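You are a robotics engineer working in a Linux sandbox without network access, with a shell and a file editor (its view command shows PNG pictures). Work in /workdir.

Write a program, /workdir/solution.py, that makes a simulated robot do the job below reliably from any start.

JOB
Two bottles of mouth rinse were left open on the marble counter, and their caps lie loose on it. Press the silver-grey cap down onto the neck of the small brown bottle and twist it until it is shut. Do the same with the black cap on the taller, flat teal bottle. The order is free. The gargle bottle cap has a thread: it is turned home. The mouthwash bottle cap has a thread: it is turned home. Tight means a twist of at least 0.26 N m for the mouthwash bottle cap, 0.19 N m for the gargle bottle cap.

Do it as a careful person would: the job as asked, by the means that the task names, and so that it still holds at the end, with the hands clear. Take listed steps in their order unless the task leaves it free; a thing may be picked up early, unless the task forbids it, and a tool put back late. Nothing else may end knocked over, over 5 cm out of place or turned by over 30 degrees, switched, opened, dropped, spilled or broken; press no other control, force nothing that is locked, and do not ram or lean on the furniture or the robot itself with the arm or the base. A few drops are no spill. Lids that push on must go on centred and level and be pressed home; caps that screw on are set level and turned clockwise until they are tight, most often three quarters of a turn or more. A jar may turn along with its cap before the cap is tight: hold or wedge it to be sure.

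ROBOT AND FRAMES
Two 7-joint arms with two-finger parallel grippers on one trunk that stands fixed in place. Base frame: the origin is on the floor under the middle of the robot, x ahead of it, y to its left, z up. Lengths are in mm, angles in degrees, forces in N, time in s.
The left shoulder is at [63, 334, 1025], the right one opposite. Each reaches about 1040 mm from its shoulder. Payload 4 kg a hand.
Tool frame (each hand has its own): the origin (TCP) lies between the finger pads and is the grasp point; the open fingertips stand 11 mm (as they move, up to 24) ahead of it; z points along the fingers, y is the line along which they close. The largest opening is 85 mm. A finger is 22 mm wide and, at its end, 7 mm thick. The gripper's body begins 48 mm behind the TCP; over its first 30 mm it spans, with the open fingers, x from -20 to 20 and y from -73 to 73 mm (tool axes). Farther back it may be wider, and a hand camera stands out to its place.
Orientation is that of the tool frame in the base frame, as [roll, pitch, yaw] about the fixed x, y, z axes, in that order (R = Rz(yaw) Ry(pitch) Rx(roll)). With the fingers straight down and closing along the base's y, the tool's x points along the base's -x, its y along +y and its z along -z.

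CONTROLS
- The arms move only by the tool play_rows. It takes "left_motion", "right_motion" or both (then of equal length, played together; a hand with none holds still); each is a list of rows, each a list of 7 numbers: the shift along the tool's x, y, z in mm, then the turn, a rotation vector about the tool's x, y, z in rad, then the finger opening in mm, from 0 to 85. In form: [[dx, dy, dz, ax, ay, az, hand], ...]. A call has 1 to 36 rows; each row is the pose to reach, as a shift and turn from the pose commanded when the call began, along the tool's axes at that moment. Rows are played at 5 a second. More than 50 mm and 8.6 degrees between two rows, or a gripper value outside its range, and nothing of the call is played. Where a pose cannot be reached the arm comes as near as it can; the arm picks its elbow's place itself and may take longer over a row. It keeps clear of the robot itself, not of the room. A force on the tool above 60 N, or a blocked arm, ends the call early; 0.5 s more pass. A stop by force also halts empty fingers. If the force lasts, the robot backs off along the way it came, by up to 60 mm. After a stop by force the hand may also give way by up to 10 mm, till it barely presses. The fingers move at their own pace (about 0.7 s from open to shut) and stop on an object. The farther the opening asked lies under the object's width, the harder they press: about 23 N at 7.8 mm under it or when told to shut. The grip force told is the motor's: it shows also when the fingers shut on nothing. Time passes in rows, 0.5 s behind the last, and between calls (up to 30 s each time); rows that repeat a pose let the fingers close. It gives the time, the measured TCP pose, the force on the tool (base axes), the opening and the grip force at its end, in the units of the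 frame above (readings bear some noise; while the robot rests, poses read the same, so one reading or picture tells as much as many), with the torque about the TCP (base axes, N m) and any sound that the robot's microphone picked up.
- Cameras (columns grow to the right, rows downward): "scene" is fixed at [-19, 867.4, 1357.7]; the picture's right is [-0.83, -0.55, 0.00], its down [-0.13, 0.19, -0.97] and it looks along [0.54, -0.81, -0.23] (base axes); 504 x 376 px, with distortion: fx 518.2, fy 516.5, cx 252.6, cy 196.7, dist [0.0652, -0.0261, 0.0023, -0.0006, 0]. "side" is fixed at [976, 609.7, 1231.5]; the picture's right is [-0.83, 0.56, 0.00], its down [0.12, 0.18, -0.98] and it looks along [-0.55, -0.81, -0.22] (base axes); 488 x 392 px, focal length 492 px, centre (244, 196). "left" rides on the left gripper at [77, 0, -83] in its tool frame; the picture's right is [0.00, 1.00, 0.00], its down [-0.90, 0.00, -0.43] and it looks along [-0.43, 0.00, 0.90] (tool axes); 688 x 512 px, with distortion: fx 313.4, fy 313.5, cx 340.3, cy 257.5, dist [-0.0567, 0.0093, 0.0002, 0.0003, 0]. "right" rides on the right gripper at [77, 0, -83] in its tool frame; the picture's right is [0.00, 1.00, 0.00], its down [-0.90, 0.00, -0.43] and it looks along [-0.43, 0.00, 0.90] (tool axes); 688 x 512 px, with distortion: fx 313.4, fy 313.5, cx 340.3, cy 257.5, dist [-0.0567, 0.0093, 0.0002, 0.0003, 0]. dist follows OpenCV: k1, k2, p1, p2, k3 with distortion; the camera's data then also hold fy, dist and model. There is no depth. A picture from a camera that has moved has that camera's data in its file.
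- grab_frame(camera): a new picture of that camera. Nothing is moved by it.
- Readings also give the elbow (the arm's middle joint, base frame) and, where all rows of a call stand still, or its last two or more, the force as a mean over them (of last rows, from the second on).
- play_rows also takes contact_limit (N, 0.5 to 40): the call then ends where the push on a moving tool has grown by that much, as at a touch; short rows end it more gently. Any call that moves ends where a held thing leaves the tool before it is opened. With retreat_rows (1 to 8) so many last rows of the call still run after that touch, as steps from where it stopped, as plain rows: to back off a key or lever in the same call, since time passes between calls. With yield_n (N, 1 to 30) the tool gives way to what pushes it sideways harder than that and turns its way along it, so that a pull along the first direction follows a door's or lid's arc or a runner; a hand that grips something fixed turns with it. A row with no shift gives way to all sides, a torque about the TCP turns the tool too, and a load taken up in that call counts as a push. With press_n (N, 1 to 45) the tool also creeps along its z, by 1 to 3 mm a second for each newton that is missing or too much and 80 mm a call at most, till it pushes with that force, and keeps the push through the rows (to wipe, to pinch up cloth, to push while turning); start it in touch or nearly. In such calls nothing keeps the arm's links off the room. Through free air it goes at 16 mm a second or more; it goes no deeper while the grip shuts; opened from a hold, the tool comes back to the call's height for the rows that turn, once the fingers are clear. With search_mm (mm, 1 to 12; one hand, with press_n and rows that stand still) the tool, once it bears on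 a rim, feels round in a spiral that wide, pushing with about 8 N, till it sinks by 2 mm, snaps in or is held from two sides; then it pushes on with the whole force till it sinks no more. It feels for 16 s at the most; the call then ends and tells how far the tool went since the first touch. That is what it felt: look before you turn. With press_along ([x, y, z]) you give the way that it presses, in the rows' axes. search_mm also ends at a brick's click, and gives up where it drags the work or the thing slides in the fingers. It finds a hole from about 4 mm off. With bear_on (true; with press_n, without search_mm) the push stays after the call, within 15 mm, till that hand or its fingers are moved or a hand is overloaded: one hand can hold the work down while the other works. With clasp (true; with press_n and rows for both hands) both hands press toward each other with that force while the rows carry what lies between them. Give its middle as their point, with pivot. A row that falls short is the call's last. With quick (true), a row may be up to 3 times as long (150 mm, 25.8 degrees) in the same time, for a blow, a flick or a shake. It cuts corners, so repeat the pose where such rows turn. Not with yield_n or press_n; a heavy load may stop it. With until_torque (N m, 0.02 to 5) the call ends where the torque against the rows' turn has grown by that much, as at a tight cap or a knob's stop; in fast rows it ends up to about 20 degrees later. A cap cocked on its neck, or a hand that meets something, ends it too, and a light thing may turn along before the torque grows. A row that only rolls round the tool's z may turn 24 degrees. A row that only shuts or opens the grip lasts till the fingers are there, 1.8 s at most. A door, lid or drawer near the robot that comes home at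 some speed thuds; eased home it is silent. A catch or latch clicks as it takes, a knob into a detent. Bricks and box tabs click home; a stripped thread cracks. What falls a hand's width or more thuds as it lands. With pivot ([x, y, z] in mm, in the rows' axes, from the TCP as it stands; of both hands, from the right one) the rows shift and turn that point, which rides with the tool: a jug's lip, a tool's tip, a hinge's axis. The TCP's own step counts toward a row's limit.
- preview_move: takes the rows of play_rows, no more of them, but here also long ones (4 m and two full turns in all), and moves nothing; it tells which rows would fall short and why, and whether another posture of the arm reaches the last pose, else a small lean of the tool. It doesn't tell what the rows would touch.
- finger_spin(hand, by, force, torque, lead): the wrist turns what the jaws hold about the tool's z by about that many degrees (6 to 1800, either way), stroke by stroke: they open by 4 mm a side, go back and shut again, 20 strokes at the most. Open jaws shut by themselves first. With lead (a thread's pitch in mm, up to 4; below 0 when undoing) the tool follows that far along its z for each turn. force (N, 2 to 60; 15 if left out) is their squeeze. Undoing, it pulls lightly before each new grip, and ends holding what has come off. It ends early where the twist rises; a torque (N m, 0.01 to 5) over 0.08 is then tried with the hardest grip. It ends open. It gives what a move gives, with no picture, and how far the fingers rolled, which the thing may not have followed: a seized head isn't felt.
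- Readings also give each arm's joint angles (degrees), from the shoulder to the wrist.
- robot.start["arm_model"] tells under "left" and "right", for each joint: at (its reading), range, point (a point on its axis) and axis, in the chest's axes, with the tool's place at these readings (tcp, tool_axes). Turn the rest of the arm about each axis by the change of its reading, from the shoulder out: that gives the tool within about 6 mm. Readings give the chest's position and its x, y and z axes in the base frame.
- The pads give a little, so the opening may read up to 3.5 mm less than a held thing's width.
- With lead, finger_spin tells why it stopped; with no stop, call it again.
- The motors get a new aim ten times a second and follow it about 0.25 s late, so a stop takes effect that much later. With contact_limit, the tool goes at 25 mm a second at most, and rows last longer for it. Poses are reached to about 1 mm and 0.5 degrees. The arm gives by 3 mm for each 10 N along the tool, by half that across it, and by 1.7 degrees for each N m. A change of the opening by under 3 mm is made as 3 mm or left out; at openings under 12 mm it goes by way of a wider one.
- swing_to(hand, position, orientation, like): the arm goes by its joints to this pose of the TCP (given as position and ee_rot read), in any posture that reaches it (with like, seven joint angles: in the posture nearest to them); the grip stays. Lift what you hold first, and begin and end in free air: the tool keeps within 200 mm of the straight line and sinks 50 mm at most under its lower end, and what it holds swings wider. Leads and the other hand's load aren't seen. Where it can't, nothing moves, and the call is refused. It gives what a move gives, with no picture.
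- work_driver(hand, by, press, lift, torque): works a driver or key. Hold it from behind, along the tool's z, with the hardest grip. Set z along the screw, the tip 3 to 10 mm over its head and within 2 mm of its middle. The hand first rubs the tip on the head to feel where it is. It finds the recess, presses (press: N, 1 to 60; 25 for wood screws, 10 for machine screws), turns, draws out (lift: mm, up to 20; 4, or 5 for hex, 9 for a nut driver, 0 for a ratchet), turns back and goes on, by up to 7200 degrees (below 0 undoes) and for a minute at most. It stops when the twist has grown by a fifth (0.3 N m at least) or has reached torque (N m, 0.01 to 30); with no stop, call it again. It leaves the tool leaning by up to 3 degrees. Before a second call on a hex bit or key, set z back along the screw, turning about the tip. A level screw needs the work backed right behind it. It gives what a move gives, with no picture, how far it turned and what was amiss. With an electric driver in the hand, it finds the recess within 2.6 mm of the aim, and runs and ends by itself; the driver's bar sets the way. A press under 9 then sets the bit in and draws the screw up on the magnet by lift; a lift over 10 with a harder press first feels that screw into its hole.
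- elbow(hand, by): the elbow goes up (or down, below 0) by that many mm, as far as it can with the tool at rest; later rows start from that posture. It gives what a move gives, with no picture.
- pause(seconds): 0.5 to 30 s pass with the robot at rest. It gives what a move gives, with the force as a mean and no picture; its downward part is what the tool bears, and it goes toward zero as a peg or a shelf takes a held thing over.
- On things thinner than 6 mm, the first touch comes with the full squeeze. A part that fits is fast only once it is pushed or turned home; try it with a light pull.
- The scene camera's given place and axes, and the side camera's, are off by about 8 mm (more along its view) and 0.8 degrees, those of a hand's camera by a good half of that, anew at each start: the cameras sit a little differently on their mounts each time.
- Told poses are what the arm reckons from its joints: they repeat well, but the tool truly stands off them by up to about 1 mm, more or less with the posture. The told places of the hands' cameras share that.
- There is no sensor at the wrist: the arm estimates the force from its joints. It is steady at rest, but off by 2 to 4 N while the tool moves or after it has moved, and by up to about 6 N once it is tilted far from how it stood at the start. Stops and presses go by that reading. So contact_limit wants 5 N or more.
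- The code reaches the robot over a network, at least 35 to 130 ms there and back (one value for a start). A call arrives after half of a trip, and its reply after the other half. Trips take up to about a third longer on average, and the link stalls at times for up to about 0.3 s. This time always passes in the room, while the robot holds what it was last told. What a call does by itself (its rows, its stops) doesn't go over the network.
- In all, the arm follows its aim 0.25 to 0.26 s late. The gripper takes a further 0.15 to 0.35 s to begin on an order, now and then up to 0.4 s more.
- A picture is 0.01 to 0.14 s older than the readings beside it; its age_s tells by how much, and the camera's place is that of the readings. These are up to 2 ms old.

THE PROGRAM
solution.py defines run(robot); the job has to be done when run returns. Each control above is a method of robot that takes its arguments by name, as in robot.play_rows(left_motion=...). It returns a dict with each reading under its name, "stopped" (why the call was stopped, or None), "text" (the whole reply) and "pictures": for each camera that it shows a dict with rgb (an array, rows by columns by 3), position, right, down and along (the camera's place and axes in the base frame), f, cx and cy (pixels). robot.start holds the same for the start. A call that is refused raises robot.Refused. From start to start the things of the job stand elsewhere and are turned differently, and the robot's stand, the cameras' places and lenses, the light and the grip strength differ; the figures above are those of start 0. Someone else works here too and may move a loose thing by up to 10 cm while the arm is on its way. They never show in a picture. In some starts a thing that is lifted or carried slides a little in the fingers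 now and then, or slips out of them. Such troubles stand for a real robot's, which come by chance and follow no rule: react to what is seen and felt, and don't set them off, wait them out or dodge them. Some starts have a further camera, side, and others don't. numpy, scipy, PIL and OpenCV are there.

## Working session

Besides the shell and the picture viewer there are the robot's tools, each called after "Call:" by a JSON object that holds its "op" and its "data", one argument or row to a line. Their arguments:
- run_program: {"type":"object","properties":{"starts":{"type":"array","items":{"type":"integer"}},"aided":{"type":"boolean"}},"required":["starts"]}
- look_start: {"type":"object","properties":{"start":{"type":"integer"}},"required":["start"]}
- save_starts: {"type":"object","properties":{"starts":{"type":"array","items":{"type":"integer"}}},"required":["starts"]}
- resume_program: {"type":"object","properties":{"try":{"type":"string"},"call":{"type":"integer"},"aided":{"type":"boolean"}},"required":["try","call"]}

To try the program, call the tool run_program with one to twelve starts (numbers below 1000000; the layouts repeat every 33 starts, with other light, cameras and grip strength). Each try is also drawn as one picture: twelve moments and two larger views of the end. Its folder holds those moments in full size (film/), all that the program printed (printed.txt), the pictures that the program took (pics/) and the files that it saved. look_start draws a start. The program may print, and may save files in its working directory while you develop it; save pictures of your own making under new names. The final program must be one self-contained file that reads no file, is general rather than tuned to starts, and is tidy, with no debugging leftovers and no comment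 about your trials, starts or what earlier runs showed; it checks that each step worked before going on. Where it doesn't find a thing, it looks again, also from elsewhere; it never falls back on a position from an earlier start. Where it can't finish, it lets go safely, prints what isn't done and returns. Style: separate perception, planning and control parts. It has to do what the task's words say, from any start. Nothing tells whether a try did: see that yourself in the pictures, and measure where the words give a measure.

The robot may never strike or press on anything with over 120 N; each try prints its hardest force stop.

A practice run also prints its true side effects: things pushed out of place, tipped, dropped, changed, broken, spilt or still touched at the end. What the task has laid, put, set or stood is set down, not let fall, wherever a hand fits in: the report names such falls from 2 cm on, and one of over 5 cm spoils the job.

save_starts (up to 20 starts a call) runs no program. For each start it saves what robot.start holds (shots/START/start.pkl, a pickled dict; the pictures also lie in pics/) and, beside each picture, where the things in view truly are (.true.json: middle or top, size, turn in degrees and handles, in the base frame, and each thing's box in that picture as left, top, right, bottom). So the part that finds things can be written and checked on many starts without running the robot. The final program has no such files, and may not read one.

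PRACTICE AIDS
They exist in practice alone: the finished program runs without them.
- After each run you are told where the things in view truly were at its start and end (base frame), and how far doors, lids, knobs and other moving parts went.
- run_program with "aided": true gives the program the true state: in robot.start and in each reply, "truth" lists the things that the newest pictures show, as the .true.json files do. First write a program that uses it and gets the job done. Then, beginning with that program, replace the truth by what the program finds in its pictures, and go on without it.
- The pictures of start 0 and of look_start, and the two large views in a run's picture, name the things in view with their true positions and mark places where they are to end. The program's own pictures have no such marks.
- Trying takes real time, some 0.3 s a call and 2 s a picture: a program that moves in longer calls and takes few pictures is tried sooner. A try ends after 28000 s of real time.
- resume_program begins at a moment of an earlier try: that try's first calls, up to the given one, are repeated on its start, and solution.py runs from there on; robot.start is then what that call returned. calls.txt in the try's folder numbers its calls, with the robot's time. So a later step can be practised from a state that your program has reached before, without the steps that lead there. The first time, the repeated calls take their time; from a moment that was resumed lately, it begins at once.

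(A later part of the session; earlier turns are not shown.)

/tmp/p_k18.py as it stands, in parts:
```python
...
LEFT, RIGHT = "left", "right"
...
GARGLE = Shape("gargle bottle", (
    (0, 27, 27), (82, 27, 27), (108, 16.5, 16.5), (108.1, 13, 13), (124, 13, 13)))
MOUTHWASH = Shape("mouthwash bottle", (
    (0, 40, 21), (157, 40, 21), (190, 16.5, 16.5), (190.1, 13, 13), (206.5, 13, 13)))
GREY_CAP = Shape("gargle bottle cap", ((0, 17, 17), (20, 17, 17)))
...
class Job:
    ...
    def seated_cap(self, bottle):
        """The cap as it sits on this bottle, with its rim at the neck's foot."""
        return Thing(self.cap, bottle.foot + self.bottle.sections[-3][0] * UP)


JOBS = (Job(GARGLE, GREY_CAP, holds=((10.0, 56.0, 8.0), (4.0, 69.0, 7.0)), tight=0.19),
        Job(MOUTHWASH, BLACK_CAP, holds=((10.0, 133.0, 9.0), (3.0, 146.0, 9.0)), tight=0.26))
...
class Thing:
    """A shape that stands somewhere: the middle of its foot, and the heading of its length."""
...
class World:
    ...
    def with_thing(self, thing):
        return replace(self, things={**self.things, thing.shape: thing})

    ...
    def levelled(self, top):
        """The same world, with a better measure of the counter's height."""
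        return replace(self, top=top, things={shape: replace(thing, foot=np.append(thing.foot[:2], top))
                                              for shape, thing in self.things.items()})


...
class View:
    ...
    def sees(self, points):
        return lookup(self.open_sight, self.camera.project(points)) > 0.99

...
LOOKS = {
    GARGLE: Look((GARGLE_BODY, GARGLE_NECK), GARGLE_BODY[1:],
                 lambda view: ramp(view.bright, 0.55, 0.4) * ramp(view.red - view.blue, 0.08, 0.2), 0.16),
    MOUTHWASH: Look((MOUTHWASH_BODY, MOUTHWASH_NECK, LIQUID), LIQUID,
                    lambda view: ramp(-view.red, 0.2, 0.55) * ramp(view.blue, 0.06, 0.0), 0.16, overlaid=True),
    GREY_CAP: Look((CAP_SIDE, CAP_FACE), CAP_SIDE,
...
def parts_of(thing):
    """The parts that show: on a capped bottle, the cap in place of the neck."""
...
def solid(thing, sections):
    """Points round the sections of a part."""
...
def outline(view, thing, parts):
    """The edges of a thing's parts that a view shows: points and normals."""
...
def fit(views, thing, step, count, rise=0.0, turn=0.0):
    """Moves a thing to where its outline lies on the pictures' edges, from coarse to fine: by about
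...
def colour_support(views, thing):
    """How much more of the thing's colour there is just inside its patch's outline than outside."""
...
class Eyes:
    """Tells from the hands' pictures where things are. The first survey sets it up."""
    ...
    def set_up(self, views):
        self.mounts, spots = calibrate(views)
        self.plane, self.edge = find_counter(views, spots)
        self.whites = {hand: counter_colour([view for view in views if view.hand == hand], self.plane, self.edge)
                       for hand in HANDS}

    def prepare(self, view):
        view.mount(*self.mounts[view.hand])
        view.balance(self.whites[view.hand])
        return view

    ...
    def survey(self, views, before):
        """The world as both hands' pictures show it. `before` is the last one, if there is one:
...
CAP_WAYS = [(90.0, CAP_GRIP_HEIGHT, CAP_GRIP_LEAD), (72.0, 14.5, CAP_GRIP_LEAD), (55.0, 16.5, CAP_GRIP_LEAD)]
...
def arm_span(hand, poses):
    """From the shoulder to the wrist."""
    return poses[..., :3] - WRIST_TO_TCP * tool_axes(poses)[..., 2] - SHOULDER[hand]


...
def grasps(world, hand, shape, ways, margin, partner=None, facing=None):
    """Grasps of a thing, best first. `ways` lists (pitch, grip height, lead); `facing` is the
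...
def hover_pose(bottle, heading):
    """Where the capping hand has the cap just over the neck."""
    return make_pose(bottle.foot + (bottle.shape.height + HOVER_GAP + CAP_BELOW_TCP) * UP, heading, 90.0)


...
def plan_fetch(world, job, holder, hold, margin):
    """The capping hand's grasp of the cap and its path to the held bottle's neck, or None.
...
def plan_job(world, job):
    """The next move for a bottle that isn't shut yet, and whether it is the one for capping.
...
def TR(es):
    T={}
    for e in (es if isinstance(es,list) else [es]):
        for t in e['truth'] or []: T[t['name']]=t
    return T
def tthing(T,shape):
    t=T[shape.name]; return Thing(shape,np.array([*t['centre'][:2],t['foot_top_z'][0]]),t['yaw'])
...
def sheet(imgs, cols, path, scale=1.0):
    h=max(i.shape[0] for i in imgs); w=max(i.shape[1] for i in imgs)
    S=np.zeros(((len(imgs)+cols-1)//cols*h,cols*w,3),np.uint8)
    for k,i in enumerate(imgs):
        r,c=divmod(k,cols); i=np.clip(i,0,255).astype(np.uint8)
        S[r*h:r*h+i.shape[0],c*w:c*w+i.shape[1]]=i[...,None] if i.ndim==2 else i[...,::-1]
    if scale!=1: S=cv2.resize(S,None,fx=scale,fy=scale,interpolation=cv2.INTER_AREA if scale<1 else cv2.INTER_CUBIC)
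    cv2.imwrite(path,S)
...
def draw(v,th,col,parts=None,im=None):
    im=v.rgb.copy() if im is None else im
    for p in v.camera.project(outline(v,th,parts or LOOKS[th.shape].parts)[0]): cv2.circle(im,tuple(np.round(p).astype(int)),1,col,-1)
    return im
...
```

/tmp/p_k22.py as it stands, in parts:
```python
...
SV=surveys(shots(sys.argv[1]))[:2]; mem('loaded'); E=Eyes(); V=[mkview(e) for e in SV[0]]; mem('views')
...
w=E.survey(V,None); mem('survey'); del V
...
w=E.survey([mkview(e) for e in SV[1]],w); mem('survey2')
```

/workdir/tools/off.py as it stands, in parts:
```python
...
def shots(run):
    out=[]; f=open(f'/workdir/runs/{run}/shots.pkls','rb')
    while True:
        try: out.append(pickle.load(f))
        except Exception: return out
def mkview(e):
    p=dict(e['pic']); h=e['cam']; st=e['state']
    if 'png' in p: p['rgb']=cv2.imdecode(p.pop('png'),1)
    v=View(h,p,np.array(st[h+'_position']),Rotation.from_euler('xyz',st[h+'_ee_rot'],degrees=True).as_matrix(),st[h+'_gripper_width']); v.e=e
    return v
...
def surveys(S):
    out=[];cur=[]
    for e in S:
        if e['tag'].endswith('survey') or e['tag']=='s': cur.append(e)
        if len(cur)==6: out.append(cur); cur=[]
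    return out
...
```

```bash
cd /workdir; f() { awk -v a=$2 -v b=$3 '$1+0>=a && $1+0<=b' runs/$1/log.txt | sed -E 's/ j \[[^]]*\]//; s/ F .* w / w /' | cut -c1-260; echo; }; f 024_start49 117 124; grep -m3 world runs/024_start49/log.txt; f 024_start49 331 338; grep world runs/024_start49/log.txt | tail -n +4; f 025_start36 368 374; grep world runs/025_start36/log.txt;  f 025_start40 118 124; grep world runs/025_start40/log.txt
```

```text
117 266s fetch/take l {'contact_limit': 14.0} p [660.1 120.5 874.8] w 62.3 
119 fetch/take/aim PIC left g[629,40,904]y-81t0 m[760,-146,945]y-86t0 gC[660,120,860]y180t0 mC[650,-220,860]y180t0
120 269s fetch/take/close_on/grip/set_fingers l  p [660.2 120.5 875.1] w 33.6 
121 270s fetch/carry l  p [660.2 119.2 889.9] w 33.6 
122 273s fetch/carry l  p [ 663.5  100.7 1007.7] w 0.0 ['heard: thud', 'stopped in row 12 (left hand): the held thing left the tool; the commanded pose is now the measured one']
124 277s let_go/withdraw/set_fingers l  p [ 663.6  100.8 1007.7] w 61.9 

    world 848.8 570.0 g[749.7  12.5]0 gC[660.  119.5]0 m[ 760.4 -145.8]-86 mC[ 651. -220.]0
    world 848.8 570.0 g[658.8  30.8]0 gC[660.  119.8]0 m[ 760.6 -146. ]-86 mC[ 651.  -220.2]0
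    world 850.0 570.0 g[629.3  40.1]-2 gC[667.8 108.5]-0 m[ 760.2 -145.8]-86 mC[ 650.8 -220. ]0
331 708s fetch/take l {'contact_limit': 14.0} p [666.7 108.3 875.1] w 61.9 
333 fetch/take/aim PIC left g[616,40,904]y-85t0 m[760,-147,945]y-86t0 gC[667,108,860]y-176t0 mC[760,-147,1050]y-80t0
334 712s fetch/take/close_on/grip/set_fingers l  p [667.  108.3 875.9] w 33.6 
335 713s fetch/carry l  p [666.9 108.7 889.5] w 33.6 
336 716s fetch/carry l  p [ 649.7  101.1 1005. ] w 0.0 ['heard: thud', 'stopped in row 12 (left hand): the held thing left the tool; the commanded pose is now the measured one']
338 720s let_go/withdraw/set_fingers l  p [ 649.7  101.1 1005.1] w 62.3 

    world 849.2 570.0 g[629.1  40. ]-2 gC[667.2 108.5]-0 m+[ 761.  -146.3]-86
    world 849.7 570.0 g[616.   40.5]-5 gC[583.5  77.2]20 m+[ 761.3 -146.2]-87
    world 849.9 570.0 g+[616.2  40.5]-5 m+[ 761.2 -146.2]-86
    world 849.7 570.0 g+[658.2  30.5]-0 m+[ 761.2 -146.4]-87
369 fetch/take/aim PIC right g[779,104,904]y65t0 m[614,-61,945]y-170t0 mC[650,-170,860]y180t0 gC[779,104,968]y-75t0
370 649s fetch/take/close_on/grip/set_fingers r  p [ 649.6 -170.   874.9] w 34.0 
371 651s fetch/carry r  p [ 649.2 -170.2  889.7] w 34.0 
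372 653s fetch/carry r  p [ 644.9 -175.8  953.6] w 0.0 ['stopped in row 8 (right hand): the held thing left the tool; the commanded pose is now the measured one']
374 656s let_go/withdraw/set_fingers r  p [ 644.9 -175.8  953.6] w 62.9 

    world 848.3 570.0 g[787.2 105.5]0 gC[660. 169.]0 m[772.8 -53.5]-76 mC[ 649.8 -170.5]0
    world 849.5 570.0 g+[779.8 103.6]-0 m[772.8 -53.5]-76 mC[ 650.  -170.5]0
    world 849.5 570.0 g+[779.9 103.2]-0 m[772.6 -53.2]-76 mC[ 649.8 -170.5]0
    world 849.3 570.0 g+[780.2 103.2]-0 m[734.8 -59.6]-14 mC[ 650.2 -170.8]0
    world 851.1 570.0 g+[780.2 103.8]-0 m[664.6 -62.1]1 mC[ 650.  -170.5]0
    world 849.1 570.0 g+[780.  103.2]-0 m[614.4 -60.4]9 mC[ 637.2 -169.2]0
    world 849.5 570.0 g+[780. 103.]-0 m+[613.9 -60.4]10
    world 849.5 570.0 g+[779.8 103.2]-0 m+[772.2 -52.8]-74
119 fetch/take/aim PIC left g[628,40,904]y-39t0 m[753,-89,945]y167t0 gC[660,120,860]y180t0 mC[650,-220,860]y180t0
120 229s fetch/take/close_on/grip/set_fingers l  p [659.9 119.9 876. ] w 33.6 
121 230s fetch/carry l  p [660.1 119.9 890.4] w 33.6 
122 232s fetch/carry l  p [661.  113.1 931.9] w 0.0 ['stopped in row 5 (left hand): the held thing left the tool; the commanded pose is now the measured one']
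124 234s let_go/withdraw/set_fingers l  p [661.  113.1 931.8] w 62.8 

    world 848.8 570.0 g[767.3  64.2]0 gC[660.  119.5]0 m[753.3 -89. ]-12 mC[ 650.8 -220. ]0
    world 848.8 570.0 g[833.6 117.9]0 gC[660.2 119.5]0 m[753.2 -89. ]-12 mC[ 650.5 -220. ]0
    world 850.1 570.0 g[628.2  40.5]-0 gC[660.2 116.5]4 m[753.2 -89. ]-12 mC[ 650.5 -220. ]0
    world 849.3 570.0 g[628.5  40.7]-0 gC[660.8 116.5]4 m+[755.8 -88.8]-12
    world 850.0 570.0 g+[628.2  41. ]-0 m+[755.5 -88.8]-12
    world 850.0 570.0 g+[628.8  40.8]-0 m+[756.  -88.9]-12
    world 850.0 570.0 g+[628.3  41.2]-0 m+[755.6 -88.8]-12
    world 850.0 570.0 g+[815.1 111.5]10 m+[755.5 -89. ]-12
```

```bash
cd /workdir; grep -n -B3 -A6 'EXC' runs/025_start36/log.txt | cut -c1-330; grep -l EXC runs/02*/log.txt; grep -n -B12 -A3 'no room to fetch' runs/025_start38/log.txt | sed -E 's/ F .* w / w /' | cut -c1-200
```

```text
135-141 230s withdraw r  p [697.6  87.6 932.2] F [ 1.3  1.8 -2.7] Mz -0.34 -0.27 oy -69.9 w 85.1 j [ 52  56   9  97 -43 -54  13] 
136-142 232s withdraw r  p [ 698.5   87.8 1139.4] F [ 0.1  3.5 -4.3] Mz -0.71 -0.26 oy -69.9 w 85.1 j [ 56  34  15  91 -62 -34  42] 
137-143 235s withdraw r  p [ 619.5 -269.7 1168.8] F [ 0.1  2.6 -0.7] Mz -0.52 -0.23 oy -69.9 w 85.1 j [  5   5  10 129  32 -38 -24] 
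138:144 withdraw/swing swing_to EXC it found no way there; nothing moved
139->>> the right arm refused a move: it found no way there; nothing moved; letting go and looking again
140-145 236s let_go/withdraw/swing l  p [ 440.   470.1 1200. ] F [-2.9 -0.1 -3. ] Mz -0.24 -0.48 oy -75.3 w 85.1 j [-20 -15   0 104   0  51   0] 
141-146 237s let_go/withdraw/set_fingers l  p [ 440.   470.1 1200. ] F [-2.9 -0.2 -2.9] Mz -0.23 -0.48 oy -75.3 w 85.1 j [-20 -15   0 104   0  51   0] 
142-147 242s let_go/withdraw/swing r  p [ 440.  -469.9 1199.5] F [ 3.4  0.5 -0.7] Mz -0.19 -0.26 oy -69.9 w 85.1 j [-18 -15   2 104   1  51   0] 
143-148 243s let_go/withdraw/set_fingers r  p [ 440.3 -470.  1199.4] F [ 3.5  0.6 -0.9] Mz -0.2 -0.25 oy -69.9 w 85.1 j [-18 -15   2 104   1  51   0] 
144-149 246s survey l  p [ 518.9   59.4 1148.7] F [-2.3  1.4 -2.8] Mz -0.39 -0.28 oy -109.9 w 85.1 j [ 11  22 -58  86  61  79 -88] 
runs/025_start36/log.txt
58-64 hold_at_station/aim PIC right g[682,88,904]y2t0 m[816,-85,945]y151t0 gC[710,170,860]y180t0 mC[700,-170,860]y180t0
59-    track gargle bottle moved [0.2 0.3 0.2] 0.0 err [-0.1 -0.7 -1.2] e 0.64 c 0.45
60-65 120s hold_at_station/bring/carry r  p [676.9  80.6 920. ] w 52.4 j [ 18  56  -8 104  31 -59  -5] 
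61-66 121s hold_at_station/bring/carry r  p [670.5  74.1 919.8] w 52.4 j [ 17  55  -8 106  31 -60  -4] 
62-67 123s hold_at_station/bring/set_down r {'contact_limit': 10.0} p [670.2  73.9 906.2] w 52.4 j [ 17  57  -8 105  31 -61  -4] 
63-68 124s hold_at_station/bring/set_down/set_fingers r  p [670.3  73.9 906.6] w 63.6 j [ 17  57  -8 105  31 -61  -4] 
64-69 125s hold_at_station/bring/set_down r  p [670.1  74.3 905.1] w 63.6 j [ 17  57  -8 105  31 -62  -3] 
65-71 hold_at_station/aim PIC right g[676,82,904]y2t0 m[816,-85,945]y151t0 gC[710,170,860]y180t0 mC[700,-170,860]y180t0
66-    track gargle bottle moved [-0.6  0.   0. ] 0.0 err [-0.6 -1.6 -1.2] e 0.61 c 0.46
67-72 129s hold_at_station/close_on/grip/set_fingers r  p [670.1  74.2 905.6] w 52.4 j [ 17  57  -8 105  31 -62  -3] 
68-74 hold_at_station/aim PIC right g[676,81,904]y2t0 m[816,-85,945]y151t0 gC[710,170,860]y180t0 mC[700,-170,860]y180t0
69-    track gargle bottle moved [0.2 0.  0. ] 0.0 err [-0.4 -0.6 -1.2] e 0.62 c 0.45
70:>>> there is no room to fetch the gargle bottle cap; letting go and looking again
71-76 134s let_go/withdraw/put_back/set_down r {'contact_limit': 10.0} p [670.1  73.5 905.5] w 52.4 j [ 17  57  -8 105  31 -62  -4] 
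72-77 135s let_go/withdraw/put_back/set_down/set_fingers r  p [670.   74.8 904.4] w 63.6 j [ 17  57  -8 105  32 -62  -4] 
73-78 136s let_go/withdraw/put_back/set_down r  p [670.2  73.6 905.5] w 63.6 j [ 17  57  -8 105  31 -62  -4] 
```

```bash
cd /workdir; cat tools/tw.py; cat tools/t2.py; cat tools/t.sh tools/p.sh; cat tools/k21.py; sed -n 1,12p runs/025_start38/log.txt | grep -c .; grep world runs/025_start38/log.txt; awk '$1+0>=14 && $1+0<=64' runs/025_start38/log.txt | grep -v PIC | sed -E 's/ F .* w / w /' | cut -c1-150 | tail -22
```

```text
# worlds for offline planner tests, with clutter maps that the program made (appended after the sources)
import pickle
MAPS=pickle.load(open('/workdir/tools/maps.pkl','rb'))
def truth_clutter(edge,dy,top=850.):
    e,t,d,corner,H=min(MAPS.values(),key=lambda m:abs(m[0]-edge)+0.5*abs(m[2]-dy))
    return Clutter(corner+(edge-e,dy-d,top-t),H)
import json,time,sys
np.set_printoptions(precision=0,suppress=True,linewidth=170)
LAY=json.load(open('/workdir/tools/layouts.json'))
def truth_world(s):
    l=LAY[str(s)]; e,dy=l['edge'],l['dy']
    T=[Thing(GARGLE,np.array([*l['g'],850.])),Thing(MOUTHWASH,np.array([*l['m'],850.]),l['yaw']),Thing(GREY_CAP,np.array([e+90,170+dy,850.])),Thing(BLACK_CAP,np.array([e+80,-170+dy,850.]))]
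    return World(850.,e,truth_clutter(e,dy),{t.shape:t for t in T})
def displaced(s,seed):
    rng=np.random.default_rng(seed); w=truth_world(s)
    sh=[GARGLE,GARGLE,GARGLE,MOUTHWASH,MOUTHWASH,GREY_CAP,BLACK_CAP][seed%7]
    while True:
        t=w.things[sh]; t=replace(t,foot=t.foot+rng.uniform(45,100)*level(rng.uniform(0,360)),yaw=t.yaw+sh.is_flat*rng.uniform(-20,20))
        p=t.points()
        if p[:,0].min()>w.edge+5 and w.clutter.distance(p).min()>0 and all(o.distance(p).min()>5 for o in w.without(sh).things.values()):
            return w.with_thing(t), f"{seed} L{s} {sh.name[:4]}{'C'*(sh in CAPS)}{t.foot[:2]-(w.edge,0)}"
def whole(w,tag):
    t=time.time(); out=[]; homes={}; shut=set(); fails={j:0 for j in JOBS}
    for r in range(16):
        away=lambda j: j.bottle in homes and (np.linalg.norm(w.things[j.bottle].foot-homes[j.bottle].foot)>35 or abs(wrap(w.things[j.bottle].yaw-homes[j.bottle].yaw))>26)
        left=[j for j in JOBS if (j not in shut or away(j)) and fails[j]<2]
        if not left: break
        job=min(left,key=lambda j:fails[j])
        try:
            if job in shut: m,fin=plan_return(w,homes[job.bottle]),False; out.append('R')
            else: m,fin=plan_job(w,job)
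            sh=m.grasp.thing.shape
            if sh not in CAPS: homes.setdefault(sh,m.grasp.thing)
            out.append(f"{sh.name[0]}{'C'*(sh in CAPS)}{m.grasp.hand[0]}{'!'*fin}")
            if fin: shut.add(job); w=w.without(job.cap).with_thing(replace(m.grasp.thing_at(m.grasp.grip),capped=True))
            else: w=w.with_thing(m.grasp.thing_at(m.end))
        except Trouble as e: fails[job]+=1; out.append('F'+job.bottle.name[0])
    print(tag,w.edge,f"{time.time()-t:.0f}s",' '.join(out),'' if len(shut)==2 else 'FAIL','AWAY' if any(away(j) for j in JOBS) else '',flush=True)
if len(sys.argv)>1:
  for seed in eval(sys.argv[1]): whole(*displaced(seed%20,seed))
#!/bin/bash
# t.sh TEST argA argB : two halves in parallel
cd /workdir; cat src/10_models.py src/30_planning.py tools/tw.py tools/t1.py > /tmp/t.py; [ $1 != t1 ] && cat src/10_models.py src/30_planning.py tools/tw.py <(sed '/^if __name__/,$d' tools/t1.py) tools/$1.py > /tmp/t.py
export OMP_NUM_THREADS=1 OPENBLAS_NUM_THREADS=1; (python3 /tmp/t.py "$2" > /tmp/a.txt 2>&1 & python3 /tmp/t.py "$3" > /tmp/b.txt 2>&1; wait); cat /tmp/a.txt /tmp/b.txt
#!/bin/bash
cd /workdir; t=$1; shift; cat src/10*.py src/20*.py src/30*.py tools/off.py tools/$t.py > /tmp/p_$t.py; OMP_NUM_THREADS=1 OPENBLAS_NUM_THREADS=1 python3 /tmp/p_$t.py "$@"
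for run in sys.argv[1:]:
    S=shots(run); SV=surveys(S); E=Eyes(); w=None
    for k,sv in enumerate(SV):
        if run=='021_start13' and k in (4,5,6,7): continue
        T=TR(sv); t=time.time(); w=E.survey([mkview(e) for e in sv],w); out=[]
        for job in JOBS:
            on=T[job.cap.name]['centre'][2]>900 if job.cap.name in T else None
            b=w.things.get(job.bottle); c=w.things.get(job.cap); tb=tthing(T,job.bottle)
            out.append(f"{job.bottle.name[0]} "+('MISSING' if not b else f"{np.linalg.norm((b.foot-tb.foot)[:2]):.1f} {wrap(b.yaw-tb.yaw,180)*job.bottle.is_flat:.0f} {'ok' if b.capped==on else 'WRONG'}")+(f" c {np.linalg.norm((c.foot-tthing(T,job.cap).foot)[:2]):.1f}" if c else ' -' if on else ' NOCAP'))
        print(run,k,f'{time.time()-t:.0f}s',*out,sep=' | ',flush=True)
12
    world 847.2 618.0 g[766.8 102. ]0 gC[709.8 169.2]0 m[815.2 -86.2]-30 mC[ 699.2 -170.8]0
    world 848.8 618.0 g[675.8  81. ]8 gC[709.8 169.5]0 m[815.  -86.2]-30 mC[ 699.2 -170.8]0
    world 848.9 618.0 g+[678.  82.]8 m[815.  -86.1]-28 mC[ 699.2 -170.5]0
    world 849.1 618.0 g+[764.  100.9]0 m[815.  -86.2]-29 mC[ 699.2 -170.5]0
    world 849.1 618.0 g+[764.  100.9]0 m[815.  -86.2]-29 mC[660.   -0.5]0
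    world 849.2 618.0 g+[763.8 100.8]0 m+[814.6 -87.9]-29
19 43s survey r  p [ 659.3 -289.8 1150.4] w 85.2 j [-45  47 -79  60  19  73  45] 
22 49s survey/swing r  p [ 439.8 -470.1 1200. ] w 85.2 j [-20 -15   0 104   0  51   1] 
23 69s hold_at_station/take/approach/swing r  p [ 620.1 -270.  1170.3] w 85.2 j [ -5   6  -1 128  32 -38 -23] 
24 70s hold_at_station/take/approach/set_fingers r  p [ 620.2 -270.3 1170.1] w 85.2 j [ -5   6  -1 128  32 -38 -23] 
25 72s hold_at_station/take/approach r  p [ 697.7   42.  1138. ] w 85.2 j [ 14  30 -12 101  31 -32 -18] 
28 76s hold_at_station/take/approach r {'contact_limit': 14.0} p [ 698.3   40.7 1102.7] w 85.2 j [ 14  33 -11 103  30 -37 -15] 
31 79s hold_at_station/take/approach r {'contact_limit': 14.0} p [ 698.6   40.8 1067.5] w 85.2 j [ 16  36  -9 105  26 -41 -11] 
34 82s hold_at_station/take/approach r {'contact_limit': 14.0} p [ 697.7   41.5 1033.6] w 85.2 j [ 16  40  -8 106  25 -46  -9] 
37 85s hold_at_station/take/approach r {'contact_limit': 14.0} p [698.6  41.4 997.3] w 85.2 j [ 17  45  -8 107  24 -52  -6] 
40 89s hold_at_station/take/approach r {'contact_limit': 14.0} p [697.9  40.7 963.7] w 85.2 j [ 18  49  -6 107  22 -56  -5] 
43 92s hold_at_station/take/approach r {'contact_limit': 14.0} p [698.3  40.7 929.4] w 85.2 j [ 18  53  -6 107  22 -60  -3] 
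46 96s hold_at_station/take r {'contact_limit': 14.0} p [731.9  71.7 917.2] w 85.2 j [ 20  57  -6  98  22 -54  -4] 
49 100s hold_at_station/take r {'contact_limit': 14.0} p [764.2 100.6 904. ] w 85.2 j [ 22  61  -6  88  21 -49  -5] 
52 102s hold_at_station/take/close_on r  p [759.1  96.8 906.2] w 85.2 j [ 21  61  -6  90  21 -50  -5] 
53 104s hold_at_station/take/close_on/grip/set_fingers r  p [759.3  96.5 906.2] w 53.6 j [ 21  61  -6  90  21 -50  -5] 
54 106s hold_at_station/bring/carry r  p [759.7  96.7 920.2] w 53.6 j [ 21  59  -7  90  21 -49  -5] 
55 108s hold_at_station/bring/carry r  p [670.7  74.1 921.7] w 52.4 j [ 17  55  -7 106  31 -61  -5] 
56 110s hold_at_station/bring/set_down r {'contact_limit': 10.0} p [670.7  74.4 921.8] w 52.4 j [ 17  55  -7 106  31 -61  -5] ["stopped in row 6 (righ
57 112s hold_at_station/bring/set_down/set_fingers r  p [670.6  74.2 921.5] w 62.7 j [ 17  55  -7 106  31 -61  -5] 
58 113s hold_at_station/bring/set_down r  p [670.6  74.3 905.8] w 62.7 j [ 17  57  -7 105  31 -61  -4] 
61 116s hold_at_station/close_on r  p [676.3  81.4 905.7] w 62.7 j [ 18  57  -7 104  30 -60  -4] 
62 117s hold_at_station/close_on/grip/set_fingers r  p [676.4  81.  906.1] w 52.4 j [ 18  57  -7 104  31 -60  -4] 
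```

```bash
cd /workdir; cat tools/off.py; cat > tools/k24.py <<'E'
S=shots('025_start38'); SV=surveys(S); E=Eyes(); w=E.survey([mkview(e) for e in SV[0]],None)
job=JOBS[0]
for top,foot,hold in ((847.2,(676,80),(670,74,903.2+1.4,40,10)),(848.8,(675.6,80.4),(670.1,74.2,905.6,41,10))):
    w2=w.levelled(top).with_thing(Thing(GARGLE,np.array([*foot,top])))
    hold=np.array(hold,float)
    for m in (14,5,3,1,0):
        g=list(itertools.islice(grasps(w2,LEFT,job.cap,CAP_WAYS[:1],m,(hold,54),hold[3]),2))
        print(top,m,len(g),plan_fetch(w2,job,RIGHT,hold,m) is not None, np.linalg.norm(arm_span(LEFT,hover_pose(w2.things[GARGLE],40))))
mv,_=plan_job(w,job); print(mv.end)
E
tools/p.sh k24
```

```text
# offline helpers, appended after the sources
import pickle,sys,time,glob,os
np.set_printoptions(precision=2,suppress=True,linewidth=200)
def shots(run):
    out=[]; f=open(f'/workdir/runs/{run}/shots.pkls','rb')
    while True:
        try: out.append(pickle.load(f))
        except Exception: return out
def mkview(e):
    p=dict(e['pic']); h=e['cam']; st=e['state']
    if 'png' in p: p['rgb']=cv2.imdecode(p.pop('png'),1)
    v=View(h,p,np.array(st[h+'_position']),Rotation.from_euler('xyz',st[h+'_ee_rot'],degrees=True).as_matrix(),st[h+'_gripper_width']); v.e=e
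    return v
def TR(es):
    T={}
    for e in (es if isinstance(es,list) else [es]):
        for t in e['truth'] or []: T[t['name']]=t
    return T
def tthing(T,shape):
    t=T[shape.name]; return Thing(shape,np.array([*t['centre'][:2],t['foot_top_z'][0]]),t['yaw'])
def surveys(S):
    out=[];cur=[]
    for e in S:
        if e['tag'].endswith('survey') or e['tag']=='s': cur.append(e)
        if len(cur)==6: out.append(cur); cur=[]
    return out
def load_run(run):
    return pickle.load(open(f'/workdir/runs/{run}/shots.pkl','rb')) if run.startswith('010') else shots(run)
RUNS=['010_start2','010_start5','010_start16','010_start18','011_start1']+[f'012_start{s}' for s in (0,3,4,6,7,8,9)]
def sheet(imgs, cols, path, scale=1.0):
    h=max(i.shape[0] for i in imgs); w=max(i.shape[1] for i in imgs)
    S=np.zeros(((len(imgs)+cols-1)//cols*h,cols*w,3),np.uint8)
    for k,i in enumerate(imgs):
        r,c=divmod(k,cols); i=np.clip(i,0,255).astype(np.uint8)
        S[r*h:r*h+i.shape[0],c*w:c*w+i.shape[1]]=i[...,None] if i.ndim==2 else i[...,::-1]
    if scale!=1: S=cv2.resize(S,None,fx=scale,fy=scale,interpolation=cv2.INTER_AREA if scale<1 else cv2.INTER_CUBIC)
    cv2.imwrite(path,S)
FULL=['011_start1']+[f'012_start{s}' for s in (3,4,6,7,8,9)]
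def aims(S):
    """(index, shape, stage) of the aim pictures"""
    out=[]; i=0
    while i<len(S):
        if S[i]['tag'].endswith('aim'):
            j=i
            while j+1<len(S) and S[j+1]['tag']==S[i]['tag'] and S[j+1]['cam']==S[i]['cam']: j+=1
            T=TR(S[max(0,j-12):j+1]); p=np.array(S[j]['state'][S[j]['cam']+'_position'])
            sh=min([s for s in LOOKS if s.name in T],key=lambda s:tthing(T,s).distance(p))
            if j-i==3 or 'take' not in S[i]['tag']: out+=[(k,sh,k-i if 'take' in S[i]['tag'] else 4) for k in range(i,j+1)]
            i=j
        i+=1
    return out
def ready(e,cal):
    v=mkview(e); v.mount(*cal[0][v.hand]); v.balance(cal[3][v.hand]); return v
def draw(v,th,col,parts=None,im=None):
    im=v.rgb.copy() if im is None else im
    for p in v.camera.project(outline(v,th,parts or LOOKS[th.shape].parts)[0]): cv2.circle(im,tuple(np.round(p).astype(int)),1,col,-1)
    return im
def centres(S):
    out=[]
    for i,e in enumerate(S):
        if e['tag'].endswith('centre_cap'):
            T=TR(e); p=np.array(e['state'][e['cam']+'_position'])
            job=min([j for j in JOBS if j.bottle.name in T],key=lambda j:tthing(T,j.bottle).distance(p)); out.append((i,job))
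    return out
847.2 14 2 True 723.8243157009856
847.2 5 2 True 723.8243157009856
847.2 3 2 True 723.8243157009856
847.2 1 2 True 723.8243157009856
847.2 0 2 True 723.8243157009856
848.8 14 2 True 723.9864363370352
848.8 5 2 True 723.9864363370352
848.8 3 2 True 723.9864363370352
848.8 1 2 True 723.9864363370352
848.8 0 2 True 723.9864363370352
[670.94  73.96 904.57  50.    10.  ]
```

```bash
cd /workdir; cat tools/k23.py; grep -h -B1 'track.*None' runs/02[0-5]*/log.txt | grep PIC | awk '{print $1,$2,$4}' | tr '\n' ';'; grep -c 'track.*None' runs/02[0-5]*/log.txt | grep -v ':0'
```

```text
import resource,tracemalloc
def mem(tag): print(tag, resource.getrusage(resource.RUSAGE_SELF).ru_maxrss//1024,'MB',[x>>20 for x in tracemalloc.get_traced_memory()],f'{time.process_time():.1f}s',flush=True); tracemalloc.reset_peak()
SV=surveys(shots(sys.argv[1]))[:1]; tracemalloc.start(); E=Eyes(); V=[mkview(e) for e in SV[0]]; mem('views')
E.set_up(V); mem('set_up')
V=[E.prepare(v) for v in V]; mem('prep'); T=[]
for s in LOOKS: T.append(E.search(V,s)); mem(s.name)
map_clutter(V,T,E.plane,E.edge,(-350,350)); mem('map')
69 fetch/take/aim left;153 fetch/take/aim left;42 hold_at_station/take/descend right;39 hold_at_station/take/descend right;39 hold_at_station/take/approach right;39 hold_at_station/take/approach right;39 hold_at_station/take/approach right;176 hold_at_station/take/aim left;42 hold_at_station/take/approach right;451 shift/take/aim left;502 shift/take/aim left;runs/020_start0/log.txt:2
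runs/020_start4/log.txt:1
runs/020_start8/log.txt:1
runs/023_start46/log.txt:1
runs/024_start34/log.txt:1
runs/024_start49/log.txt:1
runs/025_start36/log.txt:1
runs/025_start40/log.txt:3
```

```bash
cd /workdir; cat > tools/k25.py <<'E'
ims=[]
for run,ns,shape,capped in (('025_start36',[176],MOUTHWASH,False),('025_start40',[451,502],GARGLE,True),('020_start0',[69,153],None,False)):
    S=shots(run); E=Eyes(); E.set_up([mkview(e) for e in surveys(S)[0]])
    for n in ns:
        i=next(i for i,e in enumerate(S) if e['n']==n); v=E.prepare(mkview(S[i])); T=TR(S[:i+1]); sh=shape or GREY_CAP
        th=replace(tthing(T,sh),capped=capped)
        insight=v.sees(solid(th,LOOKS[sh].patch)).mean()
        print(run,n,'in sight',round(insight,2),'pts',len(outline(v,th,[LOOKS[sh].patch])[0]),len(outline(v,th,parts_of(th))[0]),end=' | ')
        for step,count in ((4.0,5),(1.6,12),(1.3,3)):
            seen,score=fit([v],th,step,count,0.0,turn=10.0); print(seen.foot-th.foot,f'{score:.2f} c {colour_support([v],seen):.2f}',end=' | ')
        print(capped and colour_support([v],JOBS[0].seated_cap(th)))
        ims.append(draw(v,th,(255,0,0),[*parts_of(th),LOOKS[sh].patch]))
sheet(ims[:3],3,'/workdir/view/a.png',0.8)
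E
tools/p.sh k25
```

```text
025_start36 176 in sight 0.0 pts 0 79 | [ 1.   -0.75  0.  ] 0.48 c 0.00 | [ 0.8 -0.8  0. ] 0.48 c 0.00 | [ 0.81 -0.81  0.  ] 0.48 c 0.00 | False
025_start40 451 in sight 1.0 pts 130 146 | [-0.25 -0.75  0.  ] 0.46 c -0.00 | [-0.4 -0.6  0. ] 0.47 c -0.00 | [-0.33 -0.65  0.  ] 0.47 c -0.00 | 0.75944835
025_start40 502 in sight 1.0 pts 130 146 | [-0.25 -0.5   0.  ] 0.45 c -0.00 | [-0.2 -0.6  0. ] 0.46 c -0.00 | [-0.16 -0.65  0.  ] 0.46 c -0.00 | 0.6409626
020_start0 69 in sight 1.0 pts 78 146 | [-8.5 -2.5  0. ] 0.29 c 0.67 | [ 0.  -0.6  0. ] 0.44 c 0.26 | [ 0.   -0.49  0.  ] 0.44 c 0.27 | False
020_start0 153 in sight 1.0 pts 78 147 | [-8.25 -2.5   0.  ] 0.26 c 0.60 | [ 0.2 -0.4  0. ] 0.41 c 0.24 | [ 0.33 -0.49  0.  ] 0.41 c 0.24 | False
```

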